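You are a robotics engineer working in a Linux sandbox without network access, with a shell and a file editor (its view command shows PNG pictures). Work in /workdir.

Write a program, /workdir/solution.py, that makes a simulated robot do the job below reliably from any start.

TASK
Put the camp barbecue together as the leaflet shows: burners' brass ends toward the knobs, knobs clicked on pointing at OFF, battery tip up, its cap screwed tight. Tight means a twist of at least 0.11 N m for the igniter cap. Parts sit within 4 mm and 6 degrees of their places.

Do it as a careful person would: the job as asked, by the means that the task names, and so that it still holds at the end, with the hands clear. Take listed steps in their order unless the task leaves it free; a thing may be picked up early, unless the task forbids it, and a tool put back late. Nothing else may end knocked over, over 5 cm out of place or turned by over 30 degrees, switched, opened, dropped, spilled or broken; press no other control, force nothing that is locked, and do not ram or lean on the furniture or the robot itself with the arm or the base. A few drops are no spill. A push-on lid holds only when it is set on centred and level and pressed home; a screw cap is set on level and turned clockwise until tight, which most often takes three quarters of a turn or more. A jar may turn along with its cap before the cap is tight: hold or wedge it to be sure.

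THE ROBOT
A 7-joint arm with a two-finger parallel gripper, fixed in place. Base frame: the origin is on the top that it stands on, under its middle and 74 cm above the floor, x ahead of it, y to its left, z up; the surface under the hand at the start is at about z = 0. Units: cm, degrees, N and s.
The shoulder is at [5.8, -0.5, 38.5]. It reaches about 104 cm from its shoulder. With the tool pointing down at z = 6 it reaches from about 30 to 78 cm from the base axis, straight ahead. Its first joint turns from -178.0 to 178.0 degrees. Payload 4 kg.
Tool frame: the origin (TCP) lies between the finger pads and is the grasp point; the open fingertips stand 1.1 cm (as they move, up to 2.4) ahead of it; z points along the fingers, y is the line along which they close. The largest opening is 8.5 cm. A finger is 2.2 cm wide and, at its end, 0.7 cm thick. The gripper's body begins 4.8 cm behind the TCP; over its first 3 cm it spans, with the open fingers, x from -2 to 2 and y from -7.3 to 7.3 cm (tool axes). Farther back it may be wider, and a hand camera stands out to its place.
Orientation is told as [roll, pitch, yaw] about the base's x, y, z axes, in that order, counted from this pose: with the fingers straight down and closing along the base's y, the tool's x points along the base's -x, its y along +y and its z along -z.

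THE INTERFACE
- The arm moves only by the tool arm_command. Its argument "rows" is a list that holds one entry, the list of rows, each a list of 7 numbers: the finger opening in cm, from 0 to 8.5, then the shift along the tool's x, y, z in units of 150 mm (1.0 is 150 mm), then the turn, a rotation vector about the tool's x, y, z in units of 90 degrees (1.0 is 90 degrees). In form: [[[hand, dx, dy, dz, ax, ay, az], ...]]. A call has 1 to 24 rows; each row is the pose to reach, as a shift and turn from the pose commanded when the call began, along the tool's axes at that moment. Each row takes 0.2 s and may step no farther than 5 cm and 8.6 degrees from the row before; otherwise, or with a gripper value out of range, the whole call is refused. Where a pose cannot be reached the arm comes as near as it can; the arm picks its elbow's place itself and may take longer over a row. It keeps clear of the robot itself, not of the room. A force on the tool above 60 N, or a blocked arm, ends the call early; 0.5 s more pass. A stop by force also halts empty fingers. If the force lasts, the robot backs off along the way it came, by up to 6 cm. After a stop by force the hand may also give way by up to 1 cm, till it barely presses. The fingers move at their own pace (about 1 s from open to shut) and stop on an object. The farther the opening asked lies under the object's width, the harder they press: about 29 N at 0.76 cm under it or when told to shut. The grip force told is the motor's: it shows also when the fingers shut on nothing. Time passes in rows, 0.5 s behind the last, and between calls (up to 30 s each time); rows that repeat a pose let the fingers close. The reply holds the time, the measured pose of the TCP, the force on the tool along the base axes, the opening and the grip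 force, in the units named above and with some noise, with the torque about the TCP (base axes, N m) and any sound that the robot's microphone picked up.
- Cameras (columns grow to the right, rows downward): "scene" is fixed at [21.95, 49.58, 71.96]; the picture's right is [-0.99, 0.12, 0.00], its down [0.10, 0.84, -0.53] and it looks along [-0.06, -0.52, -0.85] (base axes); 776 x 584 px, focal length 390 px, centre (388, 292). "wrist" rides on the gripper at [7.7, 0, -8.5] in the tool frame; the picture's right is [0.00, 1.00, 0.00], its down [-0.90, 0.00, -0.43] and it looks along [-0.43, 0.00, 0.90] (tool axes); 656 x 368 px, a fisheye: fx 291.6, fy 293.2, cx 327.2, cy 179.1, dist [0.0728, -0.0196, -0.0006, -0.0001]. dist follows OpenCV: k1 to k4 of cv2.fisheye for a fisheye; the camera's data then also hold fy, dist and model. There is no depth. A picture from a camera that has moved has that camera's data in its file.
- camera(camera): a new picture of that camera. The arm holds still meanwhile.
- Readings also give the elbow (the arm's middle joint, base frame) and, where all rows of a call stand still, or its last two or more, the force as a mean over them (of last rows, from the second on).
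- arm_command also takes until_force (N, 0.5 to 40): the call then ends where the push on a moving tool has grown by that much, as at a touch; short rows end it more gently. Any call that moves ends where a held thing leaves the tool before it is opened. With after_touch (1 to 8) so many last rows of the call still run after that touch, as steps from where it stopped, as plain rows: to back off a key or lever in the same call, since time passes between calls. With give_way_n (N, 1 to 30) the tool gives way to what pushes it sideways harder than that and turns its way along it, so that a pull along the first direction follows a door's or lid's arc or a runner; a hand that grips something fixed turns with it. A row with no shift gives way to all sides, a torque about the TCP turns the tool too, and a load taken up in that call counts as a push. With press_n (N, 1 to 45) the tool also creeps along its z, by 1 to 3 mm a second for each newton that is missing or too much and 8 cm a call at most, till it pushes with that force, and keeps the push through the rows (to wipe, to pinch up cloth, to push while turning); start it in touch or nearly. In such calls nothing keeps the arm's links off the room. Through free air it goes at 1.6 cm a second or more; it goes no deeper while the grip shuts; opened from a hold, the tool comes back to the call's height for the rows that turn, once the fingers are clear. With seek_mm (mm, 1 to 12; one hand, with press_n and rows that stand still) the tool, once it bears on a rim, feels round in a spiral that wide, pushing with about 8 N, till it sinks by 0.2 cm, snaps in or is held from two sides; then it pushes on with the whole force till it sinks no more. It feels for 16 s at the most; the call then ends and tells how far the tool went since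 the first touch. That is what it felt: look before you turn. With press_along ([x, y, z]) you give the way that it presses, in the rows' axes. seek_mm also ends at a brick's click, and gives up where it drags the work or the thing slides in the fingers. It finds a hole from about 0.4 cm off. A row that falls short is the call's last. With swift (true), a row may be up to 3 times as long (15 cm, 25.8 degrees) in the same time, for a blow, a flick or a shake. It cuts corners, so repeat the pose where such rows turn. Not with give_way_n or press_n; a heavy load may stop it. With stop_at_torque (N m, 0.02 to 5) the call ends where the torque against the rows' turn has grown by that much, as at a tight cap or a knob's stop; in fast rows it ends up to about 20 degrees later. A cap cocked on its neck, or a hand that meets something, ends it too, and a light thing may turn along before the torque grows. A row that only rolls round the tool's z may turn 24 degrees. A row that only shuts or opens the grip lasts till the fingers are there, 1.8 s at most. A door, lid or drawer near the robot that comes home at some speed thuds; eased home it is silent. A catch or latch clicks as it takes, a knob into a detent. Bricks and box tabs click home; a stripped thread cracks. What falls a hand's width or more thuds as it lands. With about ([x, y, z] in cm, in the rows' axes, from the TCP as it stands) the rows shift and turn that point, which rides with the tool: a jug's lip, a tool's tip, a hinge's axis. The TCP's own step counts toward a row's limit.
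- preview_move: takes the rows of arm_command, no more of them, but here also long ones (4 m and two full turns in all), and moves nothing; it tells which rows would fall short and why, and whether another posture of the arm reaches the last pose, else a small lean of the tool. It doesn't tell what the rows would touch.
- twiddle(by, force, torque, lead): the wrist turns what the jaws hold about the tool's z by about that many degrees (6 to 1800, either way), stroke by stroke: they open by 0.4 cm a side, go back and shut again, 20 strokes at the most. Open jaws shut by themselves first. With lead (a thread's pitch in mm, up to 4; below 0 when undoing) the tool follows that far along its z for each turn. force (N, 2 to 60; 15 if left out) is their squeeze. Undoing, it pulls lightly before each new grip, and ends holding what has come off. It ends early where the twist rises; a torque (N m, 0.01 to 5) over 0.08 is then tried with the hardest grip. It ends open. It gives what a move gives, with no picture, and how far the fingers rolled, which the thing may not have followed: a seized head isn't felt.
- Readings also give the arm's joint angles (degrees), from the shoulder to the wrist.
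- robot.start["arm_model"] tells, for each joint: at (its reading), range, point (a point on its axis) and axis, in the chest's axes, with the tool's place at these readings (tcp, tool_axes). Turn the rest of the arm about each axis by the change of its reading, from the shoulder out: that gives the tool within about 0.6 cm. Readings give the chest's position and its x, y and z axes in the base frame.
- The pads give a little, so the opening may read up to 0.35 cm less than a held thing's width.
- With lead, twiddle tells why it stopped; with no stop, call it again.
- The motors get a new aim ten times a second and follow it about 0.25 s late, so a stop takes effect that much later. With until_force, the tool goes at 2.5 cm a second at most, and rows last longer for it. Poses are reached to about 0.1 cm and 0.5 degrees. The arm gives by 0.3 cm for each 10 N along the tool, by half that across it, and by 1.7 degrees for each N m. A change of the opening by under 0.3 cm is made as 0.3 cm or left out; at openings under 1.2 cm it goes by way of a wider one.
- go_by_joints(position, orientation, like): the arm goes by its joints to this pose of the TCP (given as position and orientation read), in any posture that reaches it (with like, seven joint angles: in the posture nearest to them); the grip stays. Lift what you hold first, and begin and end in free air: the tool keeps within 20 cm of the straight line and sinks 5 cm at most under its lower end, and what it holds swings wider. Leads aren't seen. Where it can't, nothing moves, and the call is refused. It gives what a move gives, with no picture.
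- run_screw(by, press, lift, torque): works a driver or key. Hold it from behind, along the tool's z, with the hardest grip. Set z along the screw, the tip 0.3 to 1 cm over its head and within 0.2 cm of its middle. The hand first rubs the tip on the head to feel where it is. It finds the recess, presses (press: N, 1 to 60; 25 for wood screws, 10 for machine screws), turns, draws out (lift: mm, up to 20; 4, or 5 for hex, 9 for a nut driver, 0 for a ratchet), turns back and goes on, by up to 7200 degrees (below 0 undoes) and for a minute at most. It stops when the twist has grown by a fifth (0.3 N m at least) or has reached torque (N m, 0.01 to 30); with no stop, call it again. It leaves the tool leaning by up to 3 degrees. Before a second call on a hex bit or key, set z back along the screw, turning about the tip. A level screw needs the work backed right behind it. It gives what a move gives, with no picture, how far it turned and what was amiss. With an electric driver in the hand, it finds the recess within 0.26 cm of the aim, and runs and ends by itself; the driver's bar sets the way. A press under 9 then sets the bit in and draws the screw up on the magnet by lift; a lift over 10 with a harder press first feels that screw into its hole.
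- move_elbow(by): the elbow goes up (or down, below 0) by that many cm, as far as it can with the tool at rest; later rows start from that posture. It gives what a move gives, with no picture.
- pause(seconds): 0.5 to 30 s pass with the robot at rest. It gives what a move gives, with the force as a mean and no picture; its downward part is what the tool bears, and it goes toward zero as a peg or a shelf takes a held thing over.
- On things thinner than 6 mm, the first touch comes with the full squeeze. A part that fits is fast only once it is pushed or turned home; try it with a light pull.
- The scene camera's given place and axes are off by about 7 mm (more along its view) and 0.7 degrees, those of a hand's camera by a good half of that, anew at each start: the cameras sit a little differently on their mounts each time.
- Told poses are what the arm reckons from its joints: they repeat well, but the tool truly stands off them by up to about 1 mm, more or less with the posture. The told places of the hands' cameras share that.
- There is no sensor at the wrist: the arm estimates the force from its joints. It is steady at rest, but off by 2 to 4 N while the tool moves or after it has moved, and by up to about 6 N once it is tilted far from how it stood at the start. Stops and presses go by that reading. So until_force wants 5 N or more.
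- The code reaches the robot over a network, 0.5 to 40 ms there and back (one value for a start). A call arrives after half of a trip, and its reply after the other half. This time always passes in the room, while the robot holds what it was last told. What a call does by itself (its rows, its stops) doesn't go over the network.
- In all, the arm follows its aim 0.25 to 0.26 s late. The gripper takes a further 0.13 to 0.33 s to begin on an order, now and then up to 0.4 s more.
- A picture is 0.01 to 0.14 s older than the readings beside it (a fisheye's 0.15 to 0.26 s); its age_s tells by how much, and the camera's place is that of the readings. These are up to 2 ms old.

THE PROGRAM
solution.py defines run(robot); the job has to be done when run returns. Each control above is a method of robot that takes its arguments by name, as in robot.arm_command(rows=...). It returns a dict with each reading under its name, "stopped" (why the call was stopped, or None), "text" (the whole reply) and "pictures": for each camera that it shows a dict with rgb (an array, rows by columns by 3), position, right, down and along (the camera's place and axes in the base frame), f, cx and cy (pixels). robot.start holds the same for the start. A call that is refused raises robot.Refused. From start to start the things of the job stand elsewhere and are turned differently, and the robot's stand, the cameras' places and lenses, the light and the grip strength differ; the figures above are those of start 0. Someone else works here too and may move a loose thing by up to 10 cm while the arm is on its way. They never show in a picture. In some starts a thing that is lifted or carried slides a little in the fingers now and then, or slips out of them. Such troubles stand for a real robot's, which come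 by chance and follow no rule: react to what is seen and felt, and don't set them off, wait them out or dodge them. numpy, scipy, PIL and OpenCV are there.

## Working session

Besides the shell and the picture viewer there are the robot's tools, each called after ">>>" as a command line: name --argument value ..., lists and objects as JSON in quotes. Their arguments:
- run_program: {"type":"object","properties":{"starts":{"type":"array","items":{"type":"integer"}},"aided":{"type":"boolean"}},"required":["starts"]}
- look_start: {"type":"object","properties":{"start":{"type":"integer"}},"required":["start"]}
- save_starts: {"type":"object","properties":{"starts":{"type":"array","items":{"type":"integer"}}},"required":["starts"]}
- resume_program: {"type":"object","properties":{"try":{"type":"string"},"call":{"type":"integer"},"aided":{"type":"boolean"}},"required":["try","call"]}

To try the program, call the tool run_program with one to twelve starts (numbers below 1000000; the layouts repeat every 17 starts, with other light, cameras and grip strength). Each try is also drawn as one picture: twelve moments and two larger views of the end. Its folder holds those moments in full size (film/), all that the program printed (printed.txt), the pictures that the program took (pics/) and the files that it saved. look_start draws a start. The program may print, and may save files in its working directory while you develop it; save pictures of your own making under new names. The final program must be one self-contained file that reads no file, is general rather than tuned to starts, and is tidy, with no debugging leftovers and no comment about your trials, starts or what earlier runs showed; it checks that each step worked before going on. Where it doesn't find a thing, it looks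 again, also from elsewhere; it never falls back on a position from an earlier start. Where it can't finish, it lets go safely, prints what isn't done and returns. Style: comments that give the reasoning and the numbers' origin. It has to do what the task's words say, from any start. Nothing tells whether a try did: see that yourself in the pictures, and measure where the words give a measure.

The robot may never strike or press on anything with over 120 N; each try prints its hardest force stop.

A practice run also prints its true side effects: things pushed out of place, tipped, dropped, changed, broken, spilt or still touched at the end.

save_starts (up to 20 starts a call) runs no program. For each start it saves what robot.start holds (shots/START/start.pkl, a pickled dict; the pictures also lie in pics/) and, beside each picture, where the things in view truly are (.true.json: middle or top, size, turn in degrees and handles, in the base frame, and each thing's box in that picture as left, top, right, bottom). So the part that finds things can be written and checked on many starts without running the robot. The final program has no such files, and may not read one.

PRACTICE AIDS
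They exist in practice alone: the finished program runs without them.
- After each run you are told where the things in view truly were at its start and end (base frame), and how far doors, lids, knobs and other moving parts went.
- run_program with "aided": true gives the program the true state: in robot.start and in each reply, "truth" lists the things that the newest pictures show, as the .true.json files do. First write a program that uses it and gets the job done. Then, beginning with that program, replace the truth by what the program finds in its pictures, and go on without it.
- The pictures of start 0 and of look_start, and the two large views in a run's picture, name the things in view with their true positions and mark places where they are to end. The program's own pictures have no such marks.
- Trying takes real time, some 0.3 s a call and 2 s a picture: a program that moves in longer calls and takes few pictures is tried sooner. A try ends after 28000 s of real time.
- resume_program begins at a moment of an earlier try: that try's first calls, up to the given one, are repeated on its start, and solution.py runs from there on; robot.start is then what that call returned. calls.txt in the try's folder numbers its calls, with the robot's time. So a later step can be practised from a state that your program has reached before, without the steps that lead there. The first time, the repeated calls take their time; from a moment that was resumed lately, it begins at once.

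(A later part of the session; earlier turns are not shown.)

```bash
cd /workdir; cat src/c_view.py src/d_kinds.py
```

```text
# ----------------------------------------------------------------------------------------------
# Seeing.
# ----------------------------------------------------------------------------------------------

MOUNT = shift(7.7, 0, -8.5) @ spin(y=-25.5) @ spin(z=90)  # the hand camera as told, in the tool frame


def ramp(value, low, high):
    return np.clip((value - low) / (high - low), 0, 1)


def sample(image, pixels):
    pixels = pixels.astype(np.float32)
    return cv2.remap(image, pixels[..., 0], pixels[..., 1], cv2.INTER_LINEAR)


class View:
    """A picture, the camera's pose, and how much each pixel looks like each of the COLOURS."""

    def __init__(self, picture, pose, blinds=()):
        self.picture, self.pose, self.blinds = picture, pose, list(blinds)
        self.rgb = cv2.GaussianBlur(picture["rgb"].astype(np.float32), (0, 0), 0.6)
        shade = np.log(self.rgb + 8)
        # Colours are judged against the table top, which takes out the light and the colour cast.
        red, green, blue = np.moveaxis(shade, -1, 0)
        table = (np.abs(red - green - 0.28) < 0.17) & (np.abs(green - blue - 0.55) < 0.35) & (green > 4.2)
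        table = np.median(shade[table], axis=0) if table.mean() > 0.01 else (5.3, 5.1, 4.75)
        red, green, blue = np.moveaxis(shade - np.float32(table), -1, 0)
        redder, yellower = red - green, green - blue
        is_red, is_brass = ramp(redder, 0.15, 0.4), ramp(yellower - redder, 0.12, 0.35)
        is_grey = np.maximum(ramp(-redder - yellower, 0.15, 0.4), ramp(-green, 0.8, 1.15)) * (1 - is_red)
        self.colours = [(1 - is_grey) * (1 - is_red) * (1 - is_brass) * ramp(redder, -0.18, -0.1),
                        is_red, is_grey * ramp(green, -0.45, -0.1), is_grey * ramp(-green, 0.1, 0.4),
                        is_brass, ramp(-yellower, 0.38, 0.54), is_grey]

    def project(self, points):
        picture = self.picture
        x, y, z = np.moveaxis(apply(inv(self.pose), points), -1, 0)
        if picture.get("model") == "fisheye":
            radius = np.hypot(x, y) + 1e-9
            angle = np.arctan2(radius, z)
            scale = angle * np.polyval([*picture["dist"][::-1], 1], np.minimum(angle, 1.3) ** 2) / radius
        else:
            scale = 1 / np.maximum(z, 1e-3)
        return np.stack([x * scale * picture["f"] + picture["cx"],
                         y * scale * picture.get("fy", picture["f"]) + picture["cy"]], axis=-1)

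    def framed(self, pixels):
        """Whether pixels lie in the picture and clear of a fisheye's black corners."""
        size = np.array(self.rgb.shape[1::-1])
        inside = np.all((pixels > 3) & (pixels < size - 4), axis=-1)
        return inside & (np.linalg.norm(pixels - size / 2, axis=-1) < size[0] / 2 - 8)

    def shows(self, points):
        seen = self.framed(self.project(points))
        for shape, pose in self.blinds:
            seen &= ~shape.hides(apply(inv(pose), self.pose[:3, 3]), apply(inv(pose), points), 0.2)
        return seen

    def unblinded(self):
        """Like `shows`, but as a mask over the picture: coarser, and quicker for many points."""
        mask = np.float32(self.framed(np.moveaxis(np.indices(self.rgb.shape[:2])[::-1], 0, -1)))
        for shape, pose in self.blinds:
            for prism in shape.prisms:
                pixels = self.project(apply(pose, np.vstack([np.linspace(*edge[:2], 4) for edge in prism.edges])))
                cv2.fillConvexPoly(mask, cv2.convexHull(np.int32(pixels)), 0)
        return cv2.erode(mask, np.ones((5, 5), np.uint8))

    def match(self, shape, pose, reach):
        """Looks across the shape's edges, `reach` pixels each way, for the edges in the picture.

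        Gives the points, their outward normals in the picture, the matches and their worth."""
        seen = shape.edges_seen_from(apply(inv(pose), self.pose[:3, 3]))
        seen = seen[self.shows(apply(pose, shape.points[seen]))]
        points = shape.points[seen]
        if not len(seen):
            return points, np.zeros((0, 2)), np.zeros((0, 2)), np.zeros(0)
        pixels, along, outward = (self.project(apply(pose, points + 0.02 * way)) for way in (
            0, shape.tangents[seen], shape.left[seen] + shape.right[seen]))
        normals = unit((along - pixels)[:, ::-1] * [1, -1])
        normals *= np.where(np.sum(normals * (outward - pixels), axis=1) < 0, -1, 1)[:, None]
        steps = np.arange(-reach - 2, reach + 2.1, 0.5)
        across = pixels[:, None] + steps[:, None] * normals[:, None]
        rgb = sample(self.rgb, across)
        slope = np.linalg.norm(rgb[:, 2:] - rgb[:, :-2], axis=-1)[:, 2:-2]
        own = np.array([sample(colour, across) for colour in self.colours])[
            shape.colours[seen], np.arange(len(seen))]
        # An edge counts most where the shape's own colour ends at it.
        fitting = 0.15 + 0.85 * np.clip(own[:, :-8] - own[:, 8:], 0, 1)
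        before, here, after = slope[:, :-2], slope[:, 1:-1], slope[:, 2:]
        worth = (here >= before) * (here > after) * fitting * self.framed(across[:, 4:-4])
        worth *= ramp(here / (rgb[:, 4:-4].mean(axis=-1) + 20), 0.03, 0.15)
        best = np.arange(len(seen)), np.argmax(worth * np.exp(-(steps[4:-4] / reach) ** 2), axis=1)
        peak = (after - before)[best] / (4 * here - 2 * before - 2 * after + 1e-6)[best]
        offset = steps[4:-4][best[1]] + 0.5 * np.clip(peak, -0.5, 0.5)
        return points, normals, pixels + offset[:, None] * normals, worth[best]


def fit(shape, views, place, spread, reaches=(8, 5, 3, 2)):
    """The numbers that make `place(numbers, view)` put the shape's edges on those in the views.

    `spread` tells how far from zero each number is likely to be. Also gives the share of the
    edges that was met."""
    numbers = np.zeros(len(spread))
    for reach in reaches:
        matches = [view.match(shape, place(numbers, view), reach) for view in views]
        worth = np.concatenate([match[3] for match in matches])

        def misses(trial):
            return np.concatenate([
                np.sum((view.project(apply(place(trial, view), points)) - found) * normals, axis=1)
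                for view, (points, normals, found, _) in zip(views, matches)])

        miss = misses(numbers)
        slopes = np.transpose([misses(numbers + 0.01 * way) - miss for way in np.eye(len(spread))]) / 0.01
        step, stiffness = np.zeros(len(spread)), 1 / np.square(spread)
        for scale in np.geomspace(reach, reach / 4, 6):
            weighted = slopes.T * 0.2 * worth / (1 + ((miss + slopes @ step) / scale) ** 2) ** 2
            step = -np.linalg.solve(weighted @ slopes + np.diag(stiffness),
                                    weighted @ miss + stiffness * numbers)
        numbers = numbers + step
    return numbers, np.sum(worth * (np.abs(misses(numbers)) < 1.2)) / max(len(worth), 20)


def patch(colour, z, xs, ys):
    return colour, z, np.array(list(itertools.product(xs, ys)), float)


def ring(colour, z, radius):
    return colour, z, radius * np.c_[cos(np.arange(12) * 30), sin(np.arange(12) * 30)]


class Chart:
    """What several views show on level planes over a rectangle, which is centred on `frame`."""

    def __init__(self, views, frame, half_size, cell):
        self.views, self.frame, self.cell, self.layers = views, frame, cell, {}
        self.grid = np.stack(np.meshgrid(*(np.arange(-half, half, cell) for half in half_size), [0.0]),
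                             axis=-1)[:, :, 0]

    def layer(self, z):
        if z not in self.layers:
            points = apply(self.frame @ shift(z=z), self.grid)
            weights, sums = 0.02, 0.02 * 0.2  # what no view shows looks a little like anything
            for view in self.views:
                pixels = view.project(points)
                nearness = (60 / np.linalg.norm(points - view.pose[:3, 3], axis=-1)) ** 4
                weight = np.float32(nearness) * sample(view.unblinded, pixels)
                sums = sums + weight * np.array([sample(colour, pixels) for colour in view.colours])
                weights = weights + weight
            self.layers[z] = dict(zip(COLOURS, sums / weights))
        return self.layers[z]

    def search(self, probes, yaws, spacing, least):
        """Poses, best first and `spacing` apart, at which all probes meet their colours."""
        rows, columns = self.grid.shape[:2]
        scores = np.ones((len(yaws), rows, columns), np.float32)
        for colour, z, points in probes:
            rim = int(np.linalg.norm(points, axis=1).max() / self.cell) + 2
            layer = np.pad(self.layer(z)[colour], rim, constant_values=0.2)
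            for score, yaw in zip(scores, yaws):
                cells = np.rint(points @ spin(z=yaw)[:2, :2].T / self.cell).astype(int) + rim
                score *= sum(layer[y:y + rows, x:x + columns] for x, y in cells) / len(cells)
        best, found = scores.max(axis=0) ** (1 / len(probes)), []
        while best.max() > least and len(found) < 8:
            y, x = np.unravel_index(best.argmax(), best.shape)
            yaw = yaws[scores[:, y, x].argmax()]
            found.append((self.frame @ shift(*self.grid[y, x]) @ spin(z=yaw), best[y, x]))
            best[np.linalg.norm(self.grid - self.grid[y, x], axis=-1) < spacing] = 0
        return found


# ----------------------------------------------------------------------------------------------
# The parts: how each is recognised, how it may be held, and where it belongs.
# ----------------------------------------------------------------------------------------------

Grasp = collections.namedtuple("Grasp", "cost pose width opening release")
Thing = collections.namedtuple("Thing", "shape pose")
ROUND = range(0, 360, 30)


def grasps(tip, width, openings, release, yaws=(90, -90), pitches=(0,), spots=((0, 0),), cost=0.0):
    """Tool poses in a part's frame. `tip` is the height of the fingers' lowest corner; a pitch
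    turns the tool about the closing line, which leaves the part as it lies."""
    return [Grasp(cost + abs(pitch) / 100 + abs(y) / 20 + (yaw < 0) / 100 + (openings[0] - opening) / 4,
                  shift(x, y, tip + cos(pitch) + 1.1 * abs(sin(pitch))) @ spin(z=yaw) @ spin(y=pitch)
                  @ DOWN @ shift(z=1 - fingertip(width)), width, opening, release)
            for yaw in yaws for pitch in pitches for x, y in spots for opening in openings]


def wood_round(x, y):
    return [patch("wood", 0.8, [s * x], np.linspace(1 - y, y - 1, 8)) for s in (1, -1)] + [
        patch("wood", 0.8, np.linspace(1.3 - x, x - 1.3, 4), (-y, y))]


@dataclasses.dataclass(eq=False)
class Kind:
    name: str
    shape: Shape
    probes: list
    least: float  # the lowest score of the probes that is believed
    grasps: list
    turns: tuple = (0,)  # the yaws that leave it looking the same
    drop: float = 0.0  # how far over its seat the fingers may be stopped; the walls then guide it

    @property
    def long(self):
        return self.shape.radius > 5


BURNERS = Kind(
    "burner", TUBE,
    [patch("white", 1.2, (-0.6, 0.6), np.linspace(-4.5, 6.8, 10)),
     patch("brass", 1.2, (-0.5, 0.5), (-6.8, -5.9)), *wood_round(1.8, 8)], 0.78,
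    grasps(0.25, 2.2, (3.5, 2.9), 3.0, pitches=(0, 15, -15, 30, -30), spots=[(0, 0), (0, 2), (0, -2)]))
GUARDS = Kind(
    "flame guard", GUARD,
    [*(patch("grey", 1.2, (s * 0.6, s * 1.7), np.linspace(-7.6, 7.6, 9)) for s in (1, -1)),
     *wood_round(2.9, 8.9)], 0.84,
    grasps(0.15, 4.4, (5.6, 5.1), 5.2, pitches=(0, 15, -15, 30, -30), spots=[(0, 0), (0, 2), (0, -2)]),
    turns=(0, 180))
GRIDDLES = Kind(
    "griddle", GRIDDLE,
    [patch("dark", 0.8, np.linspace(-3.8, 3.8, 7), np.linspace(-8.2, 8.2, 9)), *wood_round(5.4, 9.6)], 0.85,
    grasps(0.45, 0.3, (1.9, 1.3), 1.0, pitches=(0, 8, -8, 16, -16), spots=[(4.22, 0), (-4.22, 0)]),
    turns=(0, 180))
GRATES = Kind(
    "grate", GRATE,
    [patch("dark", 0.8, np.linspace(-4.14, 4.14, 5), np.linspace(-8.4, 8.4, 9)),
     patch("wood", 0.5, np.linspace(-3.1, 3.1, 4), np.linspace(-7, 7, 8)), *wood_round(5.2, 9.6)], 0.78,
    grasps(0.12, 4.64, [5.3], 5.3, pitches=(0, 8, -8, 16, -16, 24, -24)), turns=(0, 180))
BATTERIES = Kind(
    "battery", BATTERY,
    [ring("blue", 0.8, 0.2), ring("blue", 2.4, 0.2), ring("grey", 4.8, 0.3), ring("wood", 2.5, 2)], 0.55,
    grasps(2.7, 1.36, [3.0], 2.4, yaws=ROUND, pitches=(0, 15, -15, 30))
    + grasps(3.2, 1.36, [2.6], 2.4, yaws=range(0, 360, 8), pitches=(30, 37, 44, 51)), turns=ROUND, drop=1.1)
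CAPS = Kind(
    "igniter cap", CAP, [ring("red", 2.7, 0.4), ring("dark", 2.7, 1.2), ring("wood", 1.2, 2.5)], 0.55,
    grasps(0.9, 2.96, (4.4, 3.8), 4.4, yaws=ROUND), turns=ROUND)
KNOBS = Kind(
    "knob", KNOB,
    [ring("dark", 0.8, 1.3), patch("white", 2.7, [0], (0.6, 0.9, 1.2)), ring("wood", 1.2, 2.5)], 0.75,
    grasps(1.25, 1.2, [2.6], 2.2, pitches=(0, 12, -12, 24, -24))
    + grasps(0.2, 3.38, [4.6], 4.2, yaws=ROUND, pitches=(0, 12), cost=0.4))

# The leaflet's steps, with each part's seat in the barbecue's frame.
STEPS = ([(BURNERS, shift(x, 0, 4.4)) for x in (-9, 0, 9)]
         + [(GUARDS, shift(x, 0, 6.6)) for x in (-9, 0, 9)]
         + [(GRIDDLES, shift(-9.05, 0, 9.2)), (GRATES, shift(0, 0, 9.2)), (GRATES, shift(9.05, 0, 9.2))]
         + [(BATTERIES, shift(*WELL, 6.8)), (CAPS, shift(*WELL, 10.3))]
         + [(KNOBS, shift(*at, 9.8)) for at in STEMS])

BARBECUE_PROBES = [
    patch("red", 9.7, np.linspace(-12.5, 12.5, 11), (-15.5, -13, -10.7)),
    patch("dark", 9.7, np.linspace(-8, 8, 5), np.linspace(-5, 5, 4)),
    ("red", 10.4, np.array([(x, y) for x in (-13.8, 13.8) for y in np.linspace(-9, 9, 7)]
                           + [(x, 9.3) for x in np.linspace(-12, 12, 9)]))]
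LEAFLET_PROBES = [
    patch("white", 0.7, np.linspace(-20, 20, 21), [-9.3]), patch("wood", 0, np.linspace(-20, 20, 21), [-10.4]),
    patch("white", 9, (-20.3, 20.3), [-5.2]), patch("white", 17, (-20.3, 20.3), [-1.3])]


def gap(a, b):
    """The distance between two things, counted up to 3 cm."""
    least = 3.0
    for one, other in ((a, b), (b, a)):
        points = apply(inv(other.pose) @ one.pose, one.shape.points)
        low, high = other.shape.bounds
        points = points[np.all((points > low - least) & (points < high + least), axis=1)]
        if len(points):
            least = min(least, other.shape.distance(points).min())
    return least
```

```bash
cd /workdir; cat src/e_arm.py src/z_debug.py
```

```text
# ----------------------------------------------------------------------------------------------
# The arm.
# ----------------------------------------------------------------------------------------------

class Setback(Exception):
    """A step did not go as planned: the program looks afresh and tries again."""


class Arm:
    """Moves the tool to poses in the base frame; `aim` is the pose that was last commanded."""

    def __init__(self, robot):
        self.robot = robot
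        model, chest = robot.start["arm_model"], robot.start["chest position"]
        self.home_joints = np.array(model["at"])
        self.limits = np.array(model["range"])[:, 1] - [15, 5, 105, 0, 15, 5, 15]
        self.pivots, self.axes = np.add(model["point"], chest), unit(np.array(model["axis"]))
        self.home = shift(*np.add(model["tcp"], chest))
        self.home[:3, :3] = Rotation.from_matrix(np.transpose(model["tool_axes"])).as_matrix()
        self.sounds = ""
        self.note(robot.start)
        self.aim, self.opening = self.pose, WIDEST

    def note(self, reply):
        self.reply, self.width = reply, reply["width"]
        self.sounds += str(reply.get("heard", ""))
        turn = Rotation.from_euler("xyz", reply["orientation"], degrees=True)
        self.pose = shift(*reply["position"]) @ spin(*turn.as_rotvec(degrees=True)) @ DOWN
        return reply["stopped"]

    def forward(self, joints):
        """The tool's pose at these joint angles, and each joint's pivot and axis."""
        pose, pivots, axes = SAME, [], []
        for pivot, axis, angle in zip(self.pivots, self.axes, joints - self.home_joints):
            pivots.append(apply(pose, pivot))
            axes.append(pose[:3, :3] @ axis)
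            pose = pose @ shift(*pivot) @ spin(*axis * angle) @ shift(*-pivot)
        return pose @ self.home, np.array(pivots), np.array(axes)

    def outward(self, pose):
        """The level direction from the first joint to a pose."""
        return unit((pose[:3, 3] - self.pivots[0]) * [1, 1, 0])

    def joints_for(self, pose):
        """Joint angles for a pose with the elbow up, or None where it is out of easy reach."""
        wrist = pose @ shift(z=-np.linalg.norm(self.home[:3, 3] - self.pivots[5]))
        # Upper arm and forearm are 42 and 31.5 cm long: neither quite stretched nor quite folded.
        if not 27 < np.linalg.norm(wrist[:3, 3] - self.pivots[1]) < 72.5:
            return None
        x, y, _ = self.outward(wrist)
        bearing = np.degrees(np.arctan2(y, x))
        joints = np.array([bearing, 35, 0, 85, 0, 60, wrap(heading(pose) - bearing + 180)])
        for _ in range(40):
            joints = np.clip(joints, -self.limits, self.limits)
            tool, pivots, axes = self.forward(joints)
            error = np.r_[pose[:3, 3] - tool[:3, 3], 20 * np.radians(turn_of(pose @ inv(tool)))]
            if np.linalg.norm(error) < 0.1:
                return joints
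            slopes = np.vstack([np.cross(axes, tool[:3, 3] - pivots).T, 20 * axes.T])
            # The upper arm twists only where the others cannot do it; a joint at its limit stays.
            eased = slopes * [1, 1, 0.05, 1, 1, 1, 1] * (np.abs(joints) < self.limits)
            step = np.degrees(eased.T @ np.linalg.solve(slopes @ eased.T + 0.2 * np.eye(6), error))
            joints += step * min(1, 20 / np.abs(step).max())
        return None

    def reaches(self, *poses):
        return all(self.joints_for(pose) is not None for pose in poses)

    def leaned(self, pose, angle):
        """The pose with its fingers swung away from the robot, which lengthens the reach."""
        turn = spin(*np.cross(self.outward(pose), [0, 0, angle]))
        return shift(*pose[:3, 3]) @ turn @ shift(*-pose[:3, 3]) @ pose

    def follow(self, poses, step=4.0, hold=0, **options):
        """Goes through the poses, `step` cm a row. Tells whether a touch that was asked for came."""
        path = [self.aim]
        for pose in poses:
            start, leg = path[-1], inv(path[-1]) @ pose
            leg = np.r_[leg[:3, 3], turn_of(leg)]
            count = np.ceil(max(np.linalg.norm(leg[:3]) / step, np.linalg.norm(leg[3:]) / 8, 0.5))
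            path += [start @ nudge(leg * (i + 1) / count) for i in range(int(count))]
        path = path[1:] + path[-1:] * hold
        for first in range(0, len(path), 20):  # 20 rows stay under half a turn
            legs = inv(self.aim) @ np.array(path[first:first + 20])
            rows = [[self.opening, *(leg[:3, 3] / 15).tolist(), *(turn_of(leg) / 90).tolist()]
                    for leg in legs]
            stopped = self.note(self.robot.arm_command(rows=[rows], **options))
            self.aim = self.aim @ legs[-1]
            missed = np.linalg.norm(self.aim[:3, 3] - self.pose[:3, 3]) > 2
            if stopped or missed or "press_n" in options:
                self.aim = self.pose
                if options and "left the tool" not in (stopped or ""):
                    return True
                raise Setback(stopped or "the arm fell short of its aim")
        return False

    def rest(self):
        self.note(self.robot.pause(seconds=0.5))

    def settle(self, pose):
        """Goes to a pose in free air and takes out the arm's sag under its load."""
        self.follow([pose], step=1.5)
        self.rest()
        error = pose @ inv(self.pose)
        if np.linalg.norm(pose[:3, 3] - self.pose[:3, 3]) > 0.07:
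            self.follow([error @ self.aim])
            self.rest()

    def grip(self, opening):
        if opening != self.opening:
            self.opening = float(opening)
            self.note(self.robot.arm_command(rows=[[[self.opening, 0, 0, 0, 0, 0, 0]]]))

    def raise_elbow(self):
        """Turning the wrist makes the elbow wander sideways; the plans count on it being up."""
        if abs(self.reply["joint angles"][2]) > 30:
            self.note(self.robot.move_elbow(by=30))

    def sweep(self, goal):
        """Poses on the way to a goal as the joints would take it, so that none meets its stop."""
        first, last = np.array(self.reply["joint angles"]), self.joints_for(goal)
        if last is None:
            raise Setback("a place is out of reach")
        count = int(max(np.abs(last - first).max() / 7, apart(self.aim, goal) / 3.5)) + 1
        return [self.forward(first + (last - first) * i / count)[0] for i in range(1, count)]




# ---- debugging appendix ----
import pickle, time, traceback, sys
np.set_printoptions(precision=2, suppress=True, linewidth=200)
LOG = open('log.txt', 'w')
def log(*a): print(*a, file=LOG, flush=True)
def xyz(P): return np.r_[P[:3, 3], turn_of(P)]
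class Spy:
    def __init__(s, r): s.r = r; s.start = r.start; s.Refused = r.Refused; s.n = 0; s.last = None; s.truth = None
    def __getattr__(s, k):
        f = getattr(s.r, k)
        def g(**kw):
            o = f(**kw); s.n += 1; s.last = o
            if k == 'camera': s.truth = o.get('truth')
            if k in ('twiddle',) or o.get('heard') or (o.get('stopped') and 'push' not in o['stopped'][:40]) or 'press_n' in kw:
                log('      ', s.n, k, {a: b for a, b in kw.items() if a not in ('rows', 'press_along')}, o.get('position'), o.get('width'), o.get('heard', ''), (o.get('stopped') or '')[:150], o.get('fingers rolled', ''))
            return o
        return g
_look, _fit = Job.look, fit
def fit(shape, views, place, spread, *a):
    n, q = _fit(shape, views, place, spread, *a)
    who = sys._getframe(1).f_code.co_name
    if who != 'recognise' or len(views) == 1: log('     fit', who, n, round(float(q), 2))
    return n, q
def look(s, *b):
    v = _look(s, *b); tag = sys._getframe(1).f_code.co_name
    if tag == 'look_from': tag = sys._getframe(2).f_code.co_name
    s.k = getattr(s, 'k', 0) + 1
    p = dict(v.picture); p['rgb'] = cv2.imencode('.jpg', p['rgb'][:, :, ::-1], [cv2.IMWRITE_JPEG_QUALITY, 97, cv2.IMWRITE_JPEG_SAMPLING_FACTOR, cv2.IMWRITE_JPEG_SAMPLING_FACTOR_444])[1]
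    pickle.dump(dict(pic=p, T=s.arm.pose, w=s.arm.width, truth=s.robot.truth, M=s.mount, B=s.barbecue, held=s.held and (s.held.kind.name, s.held.pose), step=len(s.fitted)), open(f'v{s.k:03d}_{tag}.pkl', 'wb'))
    if s.robot.truth and s.held or tag == 'check_seat' and s.robot.truth:
        t = min((t for t in s.robot.truth if 'barb' not in t['name']), key=lambda t: np.linalg.norm(t['centre'] - (s.arm.pose @ s.held.pose)[:3, 3] if s.held else t['centre'] - (s.barbecue @ STEPS[len(s.fitted)][1])[:3, 3] - [0, 0, 1]))
        P = shift(*t['centre'][:2], t['foot_top_z'][0]) @ spin(z=t['yaw'])
        log('     truth', f'v{s.k}', t['name'], (s.arm.pose[:3, :3].T @ (P[:3, 3] - (s.arm.pose @ s.held.pose)[:3, 3])) if s.held else xyz(inv(s.barbecue @ STEPS[len(s.fitted)][1]) @ P)[[0, 1, 2, 5]], 'tilt', t['tilt'])
    return v
Job.look = look
def traced(name, after=None):
    f = getattr(Job, name)
    def g(s, *a, **k):
        t0 = time.process_time()
        try: r = f(s, *a, **k)
        except Setback as e:
            if not hasattr(e, 'told'): e.told = 1; log('!! SETBACK', name, s.robot.n, e, s.arm.pose[:3, 3], s.arm.width)
            raise
        if after: log(f'  {name} #{s.robot.n} t{s.arm.reply["t"]:.0f} cpu{time.process_time() - t0:.1f}', *after(s, a, r))
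        return r
    setattr(Job, name, g)
def rel(s, P): return xyz(inv(s.barbecue) @ P)[[0, 1, 5]].round(1)
def gr(g): return f'w{g.width} at{g.pose[:2, 3].round(1)} yaw{heading(g.pose):.0f} tilt{180 - tilt(g.pose):.0f}'
traced('measure_barbecue', lambda s, a, r: (xyz(s.barbecue), xyz(inv(MOUNT) @ s.mount)))
traced('survey', lambda s, a, r: [f'{p.kind.name[:5]}{rel(s, p.pose)}' for p in s.loose] + [rel(s, t.pose) for t in s.fixed[1:]])
traced('plan', lambda s, a, r: [r and (r[0].kind.name, rel(s, r[0].pose), gr(r[1]), xyz(r[2]).round(1))])
traced('descend', lambda s, a, r: [round(r, 2), s.arm.reply['wrist_force']])
traced('take', lambda s, a, r: [s.arm.width, s.arm.reply['grip_force']])
traced('drag', lambda s, a, r: [s.arm.pose[:3, 3]])
traced('withdraw', lambda s, a, r: [])
traced('install', lambda s, a, r: ['=====', len(s.fitted)])
ERR = open('err.txt', 'w')
def tracked(name):
    f = getattr(Arm, name)
    def g(s, *a, **k):
        a0 = s.aim; r = f(s, *a, **k)
        print(s.robot.n, name, sys._getframe(1).f_code.co_name, (s.aim[:3, 3] - a0[:3, 3]).round(1), 'err', s.pose[:3, 3] - s.aim[:3, 3], turn_of(s.pose @ inv(s.aim)).round(1), np.round(s.reply['joint angles']).astype(int), s.reply['t'], 'T' if r else '', file=ERR, flush=True)
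        return r
    setattr(Arm, name, g)
for n in ('follow', 'rest', 'grip', 'raise_elbow'): tracked(n)
_run = run
def run(robot): _run(Spy(robot))
```

```bash
cd /workdir; sed -n 1,330p src/f_job.py
```

```text
# ----------------------------------------------------------------------------------------------
# The job.
# ----------------------------------------------------------------------------------------------

@dataclasses.dataclass(eq=False)
class Part:
    kind: Kind
    pose: np.ndarray


class Job:
    def __init__(self, robot):
        self.robot, self.arm = robot, Arm(robot)
        self.mount = MOUNT
        self.barbecue = None  # its pose
        self.fixed = [Thing(STAND, SAME)]
        self.loose = []  # parts on the table
        self.fitted = []  # parts in their seats, with poses in the barbecue's frame
        self.held = None  # the part in the hand, with its pose in the tool frame
        self.vacated = []  # poses that parts were taken from

    # Keeping clear.

    def obstacles(self, but=None):
        things = self.fixed + [Thing(part.kind.shape, part.pose) for part in self.loose if part is not but]
        if self.barbecue is not None:
            things += [Thing(BARBECUE, self.barbecue)]
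            things += [Thing(part.kind.shape, self.barbecue @ part.pose) for part in self.fitted]
        return things

    def room(self, tool, width, held=None, but=None):
        """How near the hand, and what it holds, comes to anything else."""
        moving = [Thing(hand(round(width, 1)), tool), Thing(WRIST, tool)]
        if held:
            moving.append(Thing(held.kind.shape, tool @ held.pose))
        return min((gap(one, other) for other in self.obstacles(but) for one in moving
                    if apart(tool, other.pose) < other.shape.radius + 35), default=3.0)

    def travel(self, goal, lowest=0.0):
        """Up, across and down again, no higher than it takes to pass everything by 1.5 cm."""
        arm = self.arm
        way = [arm.aim, *arm.sweep(goal), goal]
        slope = np.linspace(arm.aim[2, 3], goal[2, 3], len(way))
        for height in np.arange(max(lowest, slope.min()), 40, 1.5):
            path = [at_height(pose, max(height, z)) for pose, z in zip(way, slope)]
            if all(self.room(pose, arm.width, self.held) > 1.5 for pose in path):
                arm.follow(path + [goal])
                return
        raise Setback("there is no free way")

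    # Looking.

    def look(self, *blinds):
        """A picture of the hand camera, taken once the arm has come to rest."""
        arm = self.arm
        arm.rest()
        picture = self.robot.camera(camera="wrist")["pictures"]["wrist"]
        return View(picture, arm.pose @ self.mount, [Thing(hand(round(arm.width, 1)), arm.pose), *blinds])

    def look_from(self, x, y, z, yaw, lowest=0.0):
        """Looks down from a place in the barbecue's frame, leaning the tool where reach asks it."""
        pose = self.barbecue @ shift(x, y, z) @ spin(z=yaw) @ DOWN
        for lean in (0, 10, -10, 20, -20, 30, 40):
            tool = self.arm.leaned(pose, lean)
            if self.arm.reaches(tool) and self.room(tool, WIDEST) > 2:
                self.travel(tool, lowest)
                self.arm.raise_elbow()
                return [self.look()]
        return []

    def spot_barbecue(self):
        """Finds the barbecue to a few centimetres, which is enough to aim the hand camera."""
        picture = self.robot.camera(camera="scene")["pictures"]["scene"]
        pose = np.eye(4)
        pose[:3] = np.transpose([picture[key] for key in ("right", "down", "along", "position")])
        views = [View(picture, pose)]
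        for bearing in (0, 40, -40, None):
            chart = Chart(views, shift(45, 0), (55, 70), 1.0)
            for pose, _ in chart.search(BARBECUE_PROBES, np.arange(0, 360, 6), 15, 0.55):
                return pose
            if bearing is not None:
                self.travel(spin(z=bearing) @ shift(45, 0, 36) @ spin(z=180) @ DOWN, OVERHEAD)
                views = [self.look()]
        raise Setback("the barbecue is not to be seen")

    def measure_barbecue(self):
        """Views from four sides give both the barbecue's pose and how the camera sits on the hand."""
        self.barbecue, views = self.spot_barbecue(), []
        for place in ((0, -3, 30, -90), (-4, -4, 30, 0), (5, -4, 24, 180), (0, -8, 20, 90)):
            views += self.look_from(*place, lowest=0 if views else OVERHEAD)
            found = Chart(views, self.barbecue, (26, 26), 0.5).search(
                BARBECUE_PROBES, np.arange(-16, 17, 2), 15, 0.5)
            if not found:
                raise Setback("the barbecue is not where the first picture showed it")
            self.barbecue = found[0][0]

        def place(numbers, view):
            return view.pose @ inv(view.pose @ nudge(numbers[3:])) @ slid(self.barbecue, numbers)

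        numbers, share = fit(TOP, views, place, [2, 2, 3, 1, 1, 1, 2, 2, 2], (16, 12, 8, 5, 3, 2, 2))
        if share < 0.25:
            raise Setback("the barbecue's edges cannot be made out")
        self.barbecue, self.mount = slid(self.barbecue, numbers), self.mount @ nudge(numbers[3:])

    def recognise(self, kind, chart):
        """The parts of this kind on a chart, each with its score, measured in the nearest views."""
        span = 360 / len(kind.turns)
        yaws = [0] if kind.turns is ROUND else np.arange(0, span, 30 / kind.shape.radius)
        for pose, score in chart.search(kind.probes, yaws, 2.5, kind.least):
            points = apply(pose, kind.shape.points[::5])
            views = sorted(chart.views, key=lambda view: apart(view.pose, pose) - 100 * view.shows(points).mean())
            numbers, share = fit(kind.shape, views[:2], lambda numbers, _: slid(pose, numbers),
                                 [0.5, 0.5, 0.01 if kind.turns is ROUND else 8], (6, 4, 3, 2))
            if share > 0.25:
                yield score + share / 4, Part(kind, slid(pose, numbers))

    def survey(self, offset=0):
        """Looks along the table and notes all that lies on it."""
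        self.arm.grip(WIDEST)
        views = []
        for x, y in ((26, -2), (52, -20), (26, -20), (0, -20), (-24, -20), (-42, -20)):
            views += self.look_from(x + offset, y + offset, 30, 90)
        for view in views:
            view.blinds.append(Thing(BARBECUE, self.barbecue))
        chart = Chart(views, self.barbecue @ shift(3, -6), (80, 38), 0.33)
        for pose, _ in chart.search(LEAFLET_PROBES, np.arange(-40, 41, 2), 50, 0.68)[:1]:
            self.fixed[1:] = [Thing(LEAFLET, pose)]
        self.loose = []
        missing = collections.Counter(kind for kind, _ in STEPS[len(self.fitted):])
        found = [find for kind in missing for find in self.recognise(kind, chart)]
        for _, part in sorted(found, key=lambda find: -find[0]):
            # Of two finds that overlap, the weaker one is a misreading of the stronger.
            core = apply(part.pose, 0.8 * part.kind.shape.points)
            if missing[part.kind] and all(
                    other.shape.distance(apply(inv(other.pose), core)).min() > 0 for other in self.obstacles()):
                missing[part.kind] -= 1
                self.loose.append(part)

    def inspect(self, part, tool):
        """Measures a part from above the pose that it will be taken in."""
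        self.arm.grip(WIDEST)
        for back in (12, 16, 20, 9):
            for vantage in (tool @ shift(z=-back), shift(z=back) @ tool @ shift(z=-BACK)):
                if self.arm.reaches(vantage) and self.room(vantage, WIDEST) > 1.6:
                    self.travel(vantage)
                    self.arm.raise_elbow()
                    size = part.kind.shape.radius + 3
                    chart = Chart([self.look()], part.pose, (size, size), 0.2)
                    for _, seen in self.recognise(part.kind, chart):
                        if apart(seen.pose, part.pose) < 1.5:
                            part.pose = seen.pose
                            return
                    raise Setback(f"the {part.kind.name} is no longer where it lay")
        raise Setback(f"the {part.kind.name} cannot be looked at")

    def measure_held(self, view):
        """The pads centre a part and square it up; between them it can shift and pitch."""
        tool, held = self.arm.pose, self.held
        # A small part is half hidden by the fingers: there the picture only tells how far it sank.
        spread = [0.5, 0.05, 0.5, 1, 3, 0.5] if held.kind.long else [0.03, 0.01, 0.3, 0.01, 0.5, 0.01]
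        numbers, share = fit(held.kind.shape, [view], lambda numbers, _: tool @ nudge(numbers) @ held.pose,
                             spread, (14, 8, 5, 3, 2))
        held.pose = nudge(numbers) @ held.pose
        return share

    def track_barbecue(self, view):
        """Seen in one picture with the held part, the arm's own error drops out."""
        view.blinds.append(Thing(self.held.kind.shape, self.arm.pose @ self.held.pose))
        numbers, share = fit(TOP, [view], lambda numbers, _: slid(self.barbecue, numbers),
                             [0.1, 0.1, 0.1], (8, 5, 3, 2))
        if share < 0.1:
            raise Setback("the barbecue has moved")
        return slid(self.barbecue, numbers)

    # Planning.

    def placing(self, part, grasp, seat):
        """The pose, in the barbecue's frame, in which to lower a part so that the hand has room.

        Beside a wall the part is rolled a little away from it and settles when it is let go."""
        def awkwardness(turn):
            if part.kind.turns is ROUND:  # the camera to the front, where it sees most
                return abs(wrap(heading(spin(z=turn) @ grasp.pose) - 90))
            return abs(wrap(heading(self.barbecue) + turn - heading(part.pose)))

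        for roll, turn in itertools.product((0, 3, 6, 9, 12), sorted(part.kind.turns, key=awkwardness)):
            place = seat @ spin(y=-np.sign(seat[0, 3]) * roll) @ spin(z=turn)
            tool = shift(z=part.kind.drop) @ self.barbecue @ place @ grasp.pose
            if (all(self.room(shift(z=z) @ tool, grasp.release) > 0.2 for z in (0, 2, 4))
                    and self.arm.reaches(tool)):
                return place
        return None

    def plan(self, parts, seat):
        """Which part to take, how to hold it and how to set it down: roomy first, then upright."""
        best, plan = -np.inf, None
        for part in parts:
            for grasp in sorted(part.kind.grasps, key=lambda grasp: grasp.cost):
                tool, room = part.pose @ grasp.pose, ROOMY
                way = [tool] + [shift(z=z) @ tool @ shift(z=-BACK) for z in (0, 4, 8)]
                for pose in way:
                    if room > max(best + grasp.cost, 0.1):
                        room = min(room, self.room(pose, grasp.opening, but=part))
                if room > max(best + grasp.cost, 0.1) and self.arm.reaches(way[0], way[-1]):
                    place = self.placing(part, grasp, seat)
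                    if place is not None:
                        best, plan = room - grasp.cost, (part, grasp, place)
        return plan

    def way_up(self, tool):
        """Where to lift the held part from: under an overhang it is first drawn aside."""
        def room(pose):
            return min(self.room(shift(z=z) @ pose, self.arm.width, self.held) for z in (0, 2, 4, 6, 8))

        asides = (shift(far * cos(way), far * sin(way)) @ tool for far in (2.5, 5) for way in ROUND)
        return tool if room(tool) > 0.3 else next((pose for pose in asides if room(pose) > ROOMY), tool)

    def landing(self, part):
        """The nearest spot within reach where the part has room whichever way it may turn."""
        disc = Shape(rod(part.kind.shape.radius, (0, 3), sides=12), spacing=2)
        for far, way in itertools.product(range(5, 45, 2), range(0, 360, 10)):
            spot = shift(far * cos(way), far * sin(way)) @ shift(*part.pose[:3, 3])
            if (self.arm.reaches(shift(*2 * self.arm.outward(spot)) @ spot @ spin(z=180) @ DOWN)
                    and apart(spot, SAME) < apart(part.pose, SAME)
                    and all(gap(Thing(disc, spot), other) > 0.3 for other in self.obstacles(but=part))):
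                return spot
        raise Setback(f"there is nowhere to pull the {part.kind.name} to")

    # Handling.

    def drag(self, part):
        """Pulls a grate that is too far off for a grasp nearer, with the fingertips between its bars."""
        arm = self.arm
        pull = self.landing(part)[:3, 3] - part.pose[:3, 3]
        across, along, _ = -arm.outward(part.pose) @ part.pose[:3, :3]
        # Where the bars run toward the robot, the fingers straddle one; else they share a slot.
        straddle = abs(along) > 0.5
        opening = BARS / abs(along) - 0.7 if straddle else 0
        lead = apply(part.pose, (np.sign(across) * BARS * (1 if straddle else 1.5), 5 * along, 0))
        corner = shift(-1.1, 0, fingertip(opening))

        def fingers_at(spot, z):
            """The fingertips' lower edge at a spot, leaning no more than reach asks."""
            x, y, _ = outward = arm.outward(shift(*spot))
            facing = shift(*spot[:2], z) @ spin(z=np.degrees(np.arctan2(-y, -x)))
            for lean in range(10, 56, 5):
                tool = facing @ spin(y=lean) @ DOWN @ inv(corner)
                if arm.reaches(shift(*outward) @ tool):
                    return tool
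            raise Setback(f"the {part.kind.name} is out of reach")

        arm.grip(opening)
        self.travel(fingers_at(lead, 4))
        arm.settle(fingers_at(lead, 2))
        arm.follow([fingers_at(lead, 0.3)], step=0.25, until_force=6)
        # Should they have met a bar, 0.4 cm of the arm's give (12 N) drops them into the next slot.
        z = max((arm.pose @ corner)[2, 3] - 0.4, 0.3)
        path = [fingers_at(lead + way, z) for way in np.linspace(0 * pull, pull + 3 * unit(pull), 16)]
        arm.follow(itertools.takewhile(lambda tool: self.room(tool, opening, but=part) > 1.5, path), step=1)
        arm.follow([shift(z=BACK) @ arm.aim], step=1)

    def holds(self, grasp):
        return abs(self.arm.width - grasp.width) < 0.17 + 0.05 * grasp.width

    def take(self, part, grasp):
        arm, tool = self.arm, part.pose @ grasp.pose
        arm.grip(grasp.opening)
        self.loose.remove(part)
        over = tool @ shift(z=-BACK)
        self.travel(over)
        arm.settle(over)
        if self.descend(tool, 0) > 0.3:
            raise Setback(f"the fingers met something on their way to the {part.kind.name}")
        arm.grip(0)
        if not self.holds(grasp):
            raise Setback(f"the fingers did not close on the {part.kind.name}")
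        # The pads centre the part between them; any other miss of the arm stays in the grip.
        x, _, z = apply(inv(arm.pose), tool[:3, 3])
        self.held = Part(part.kind, shift(x, 0, z) @ inv(grasp.pose))
        self.vacated.append(part.pose)
        arm.follow([over], step=1)
        self.measure_held(self.look())
        arm.follow([self.way_up(over)], step=1)

    def descend(self, tool, beyond, slack=0.3):
        """Feels its way to a pose, or `beyond` cm under it. Tells how far above it the tool stopped."""
        arm = self.arm
        for _ in range(2):  # the force reading is rough, so an early stop is tried again
            near = arm.aim[2, 3] < tool[2, 3] + 2
            if near or not arm.follow([shift(z=1.5) @ tool if beyond else tool], step=0.5, until_force=7):
                arm.follow([shift(z=-beyond) @ tool], step=0.2, until_force=6)
            if arm.pose[2, 3] < tool[2, 3] + slack:
                break
        return arm.pose[2, 3] - tool[2, 3]

    def press(self, force, **options):
        arm = self.arm
        arm.follow([arm.aim], hold=5, press_n=force, press_along=(-arm.aim[2, :3]).tolist(), **options)

    def lower(self, grasp, place):
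        """Brings the held part to its seat, where the fingers still hold it."""
        arm, held = self.arm, self.held
        # A long part's end is lost against the firebox; it shows well over the deck or the table.
        hover = at_height(self.barbecue @ place, 13) @ inv(held.pose)
        self.travel(shift(*unit(hover[:3, 0] * [1, 1, 0]) * 5 * held.kind.long) @ hover)
        arm.raise_elbow()
        view = self.look()
        if not self.holds(grasp):
            raise Setback(f"the {held.kind.name} slipped out")
        self.measure_held(view)
        seat = self.track_barbecue(view) @ place
        tool, slack = seat @ inv(held.pose), 0.45 + held.kind.drop
        arm.follow([at_height(seat, 13) @ inv(held.pose)])
        arm.settle(at_height(seat, 12 if held.kind is CAPS else 11.3) @ inv(held.pose))
        for x, y in FEELERS:
            aim = shift(*self.barbecue[:3, :2] @ (x, y)) @ tool
            if x or y:
                arm.follow([shift(z=0.5) @ arm.aim, at_height(aim, arm.aim[2, 3] + 0.5)], step=0.5)
            if self.descend(aim, 0.8, slack) < slack:
                return
        raise Setback(f"the {held.kind.name} does not go into its seat")

    def click_on(self):
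        """The knob's spring takes at 15 to 20 N."""
        for force in (22, 30):
            if "snap" not in self.arm.sounds:
                self.press(force)
        if "snap" not in self.arm.sounds:
            raise Setback("the knob did not click")
```

```bash
cd /workdir; sed -n '331,$p' src/f_job.py
```

```text
    def screw_tight(self):
        """The thread has a 2 mm lead and about three turns; 0.2 N m is well over what is asked."""
        arm = self.arm
        self.held = None
        for _ in range(4):
            stopped = arm.note(self.robot.twiddle(by=540, force=20, torque=0.2, lead=2))
            arm.aim, arm.opening = arm.pose, arm.width
            if stopped and "rose to the torque" in stopped:
                return
        raise Setback("the cap does not come tight")

    def let_go(self, opening):
        arm = self.arm
        arm.grip(opening)
        self.held = None
        arm.follow([arm.aim @ shift(z=-BACK)], step=1)

    def check_seat(self, kind, seat):
        arm = self.arm
        arm.follow([at_height(arm.aim, 21)])
        arm.grip(WIDEST)
        pose = self.barbecue @ seat
        return fit(kind.shape, [self.look(Thing(BARBECUE, self.barbecue))], lambda numbers, _: pose @ nudge(numbers),
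                   [0.5, 0.5, 0.3, 2, 2, 3], (8, 5, 3, 2))

    def install(self, kind, seat):
        parts = sorted((part for part in self.loose if part.kind is kind),
                       key=lambda part: apart(part.pose, self.barbecue))
        if not parts:
            raise Setback(f"no {kind.name} is to be seen")
        plan = self.plan(parts, seat)
        if plan:
            part, grasp, _ = plan
            self.inspect(part, part.pose @ grasp.pose)
            plan = self.plan([part], seat)
        if not plan:
            if kind not in (GRATES, GRIDDLES):
                raise Setback(f"there is no room for the fingers at the {kind.name}")
            self.drag(parts[0])
            self.survey()
            return
        part, grasp, place = plan
        self.take(part, grasp)
        self.arm.sounds = ""
        self.lower(grasp, place)
        if kind is KNOBS:
            self.click_on()
        if kind is CAPS:
            self.screw_tight()
        self.let_go(grasp.release)
        self.check_seat(kind, seat)
        self.fitted.append(Part(kind, seat))

    def withdraw(self):
        """Puts a held part back where it came from and takes the hand up, clear of everything."""
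        arm = self.arm
        if self.held and arm.width > 0.12:
            arm.follow([shift(z=BACK) @ arm.aim], step=1)
            tool = self.vacated.pop() @ inv(self.held.pose)
            self.travel(tool @ shift(z=-BACK))
            self.descend(tool, 0.5)
        self.let_go(min(max(arm.width + 0.8, 1.3), WIDEST))
        arm.follow([at_height(arm.aim, max(arm.aim[2, 3], 22))])


OVERHEAD = 31  # a height at which the fingers pass over the leaflet, the tallest thing on the table
BACK = 3.5  # the tool comes and goes this far along its own axis
FEELERS = [(0, 0), (0, 0.25), (0, -0.25), (0.25, 0), (-0.25, 0), (0, 0.5), (0, -0.5),
           *itertools.product((0.25, -0.25), repeat=2)]
BARS = 2.07
ROOMY = 0.8  # more room than this makes a grasp no safer


def slid(pose, numbers):
    return pose @ shift(*numbers[:2]) @ spin(z=numbers[2])


def run(robot):
    job = Job(robot)
    setbacks, astray = 0, True
    while len(job.fitted) < len(STEPS) and setbacks < 8:
        try:
            if astray:
                if setbacks:
                    job.withdraw()
                job.measure_barbecue()
                job.survey()
                astray = False
            job.install(*STEPS[len(job.fitted)])
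        except (Setback, robot.Refused) as setback:
            print(f"Trying again: {setback}")
            setbacks, astray = setbacks + 1, True
    job.withdraw()
    if len(job.fitted) < len(STEPS):
        print("Not done: " + ", ".join(kind.name for kind, _ in STEPS[len(job.fitted):]))
```

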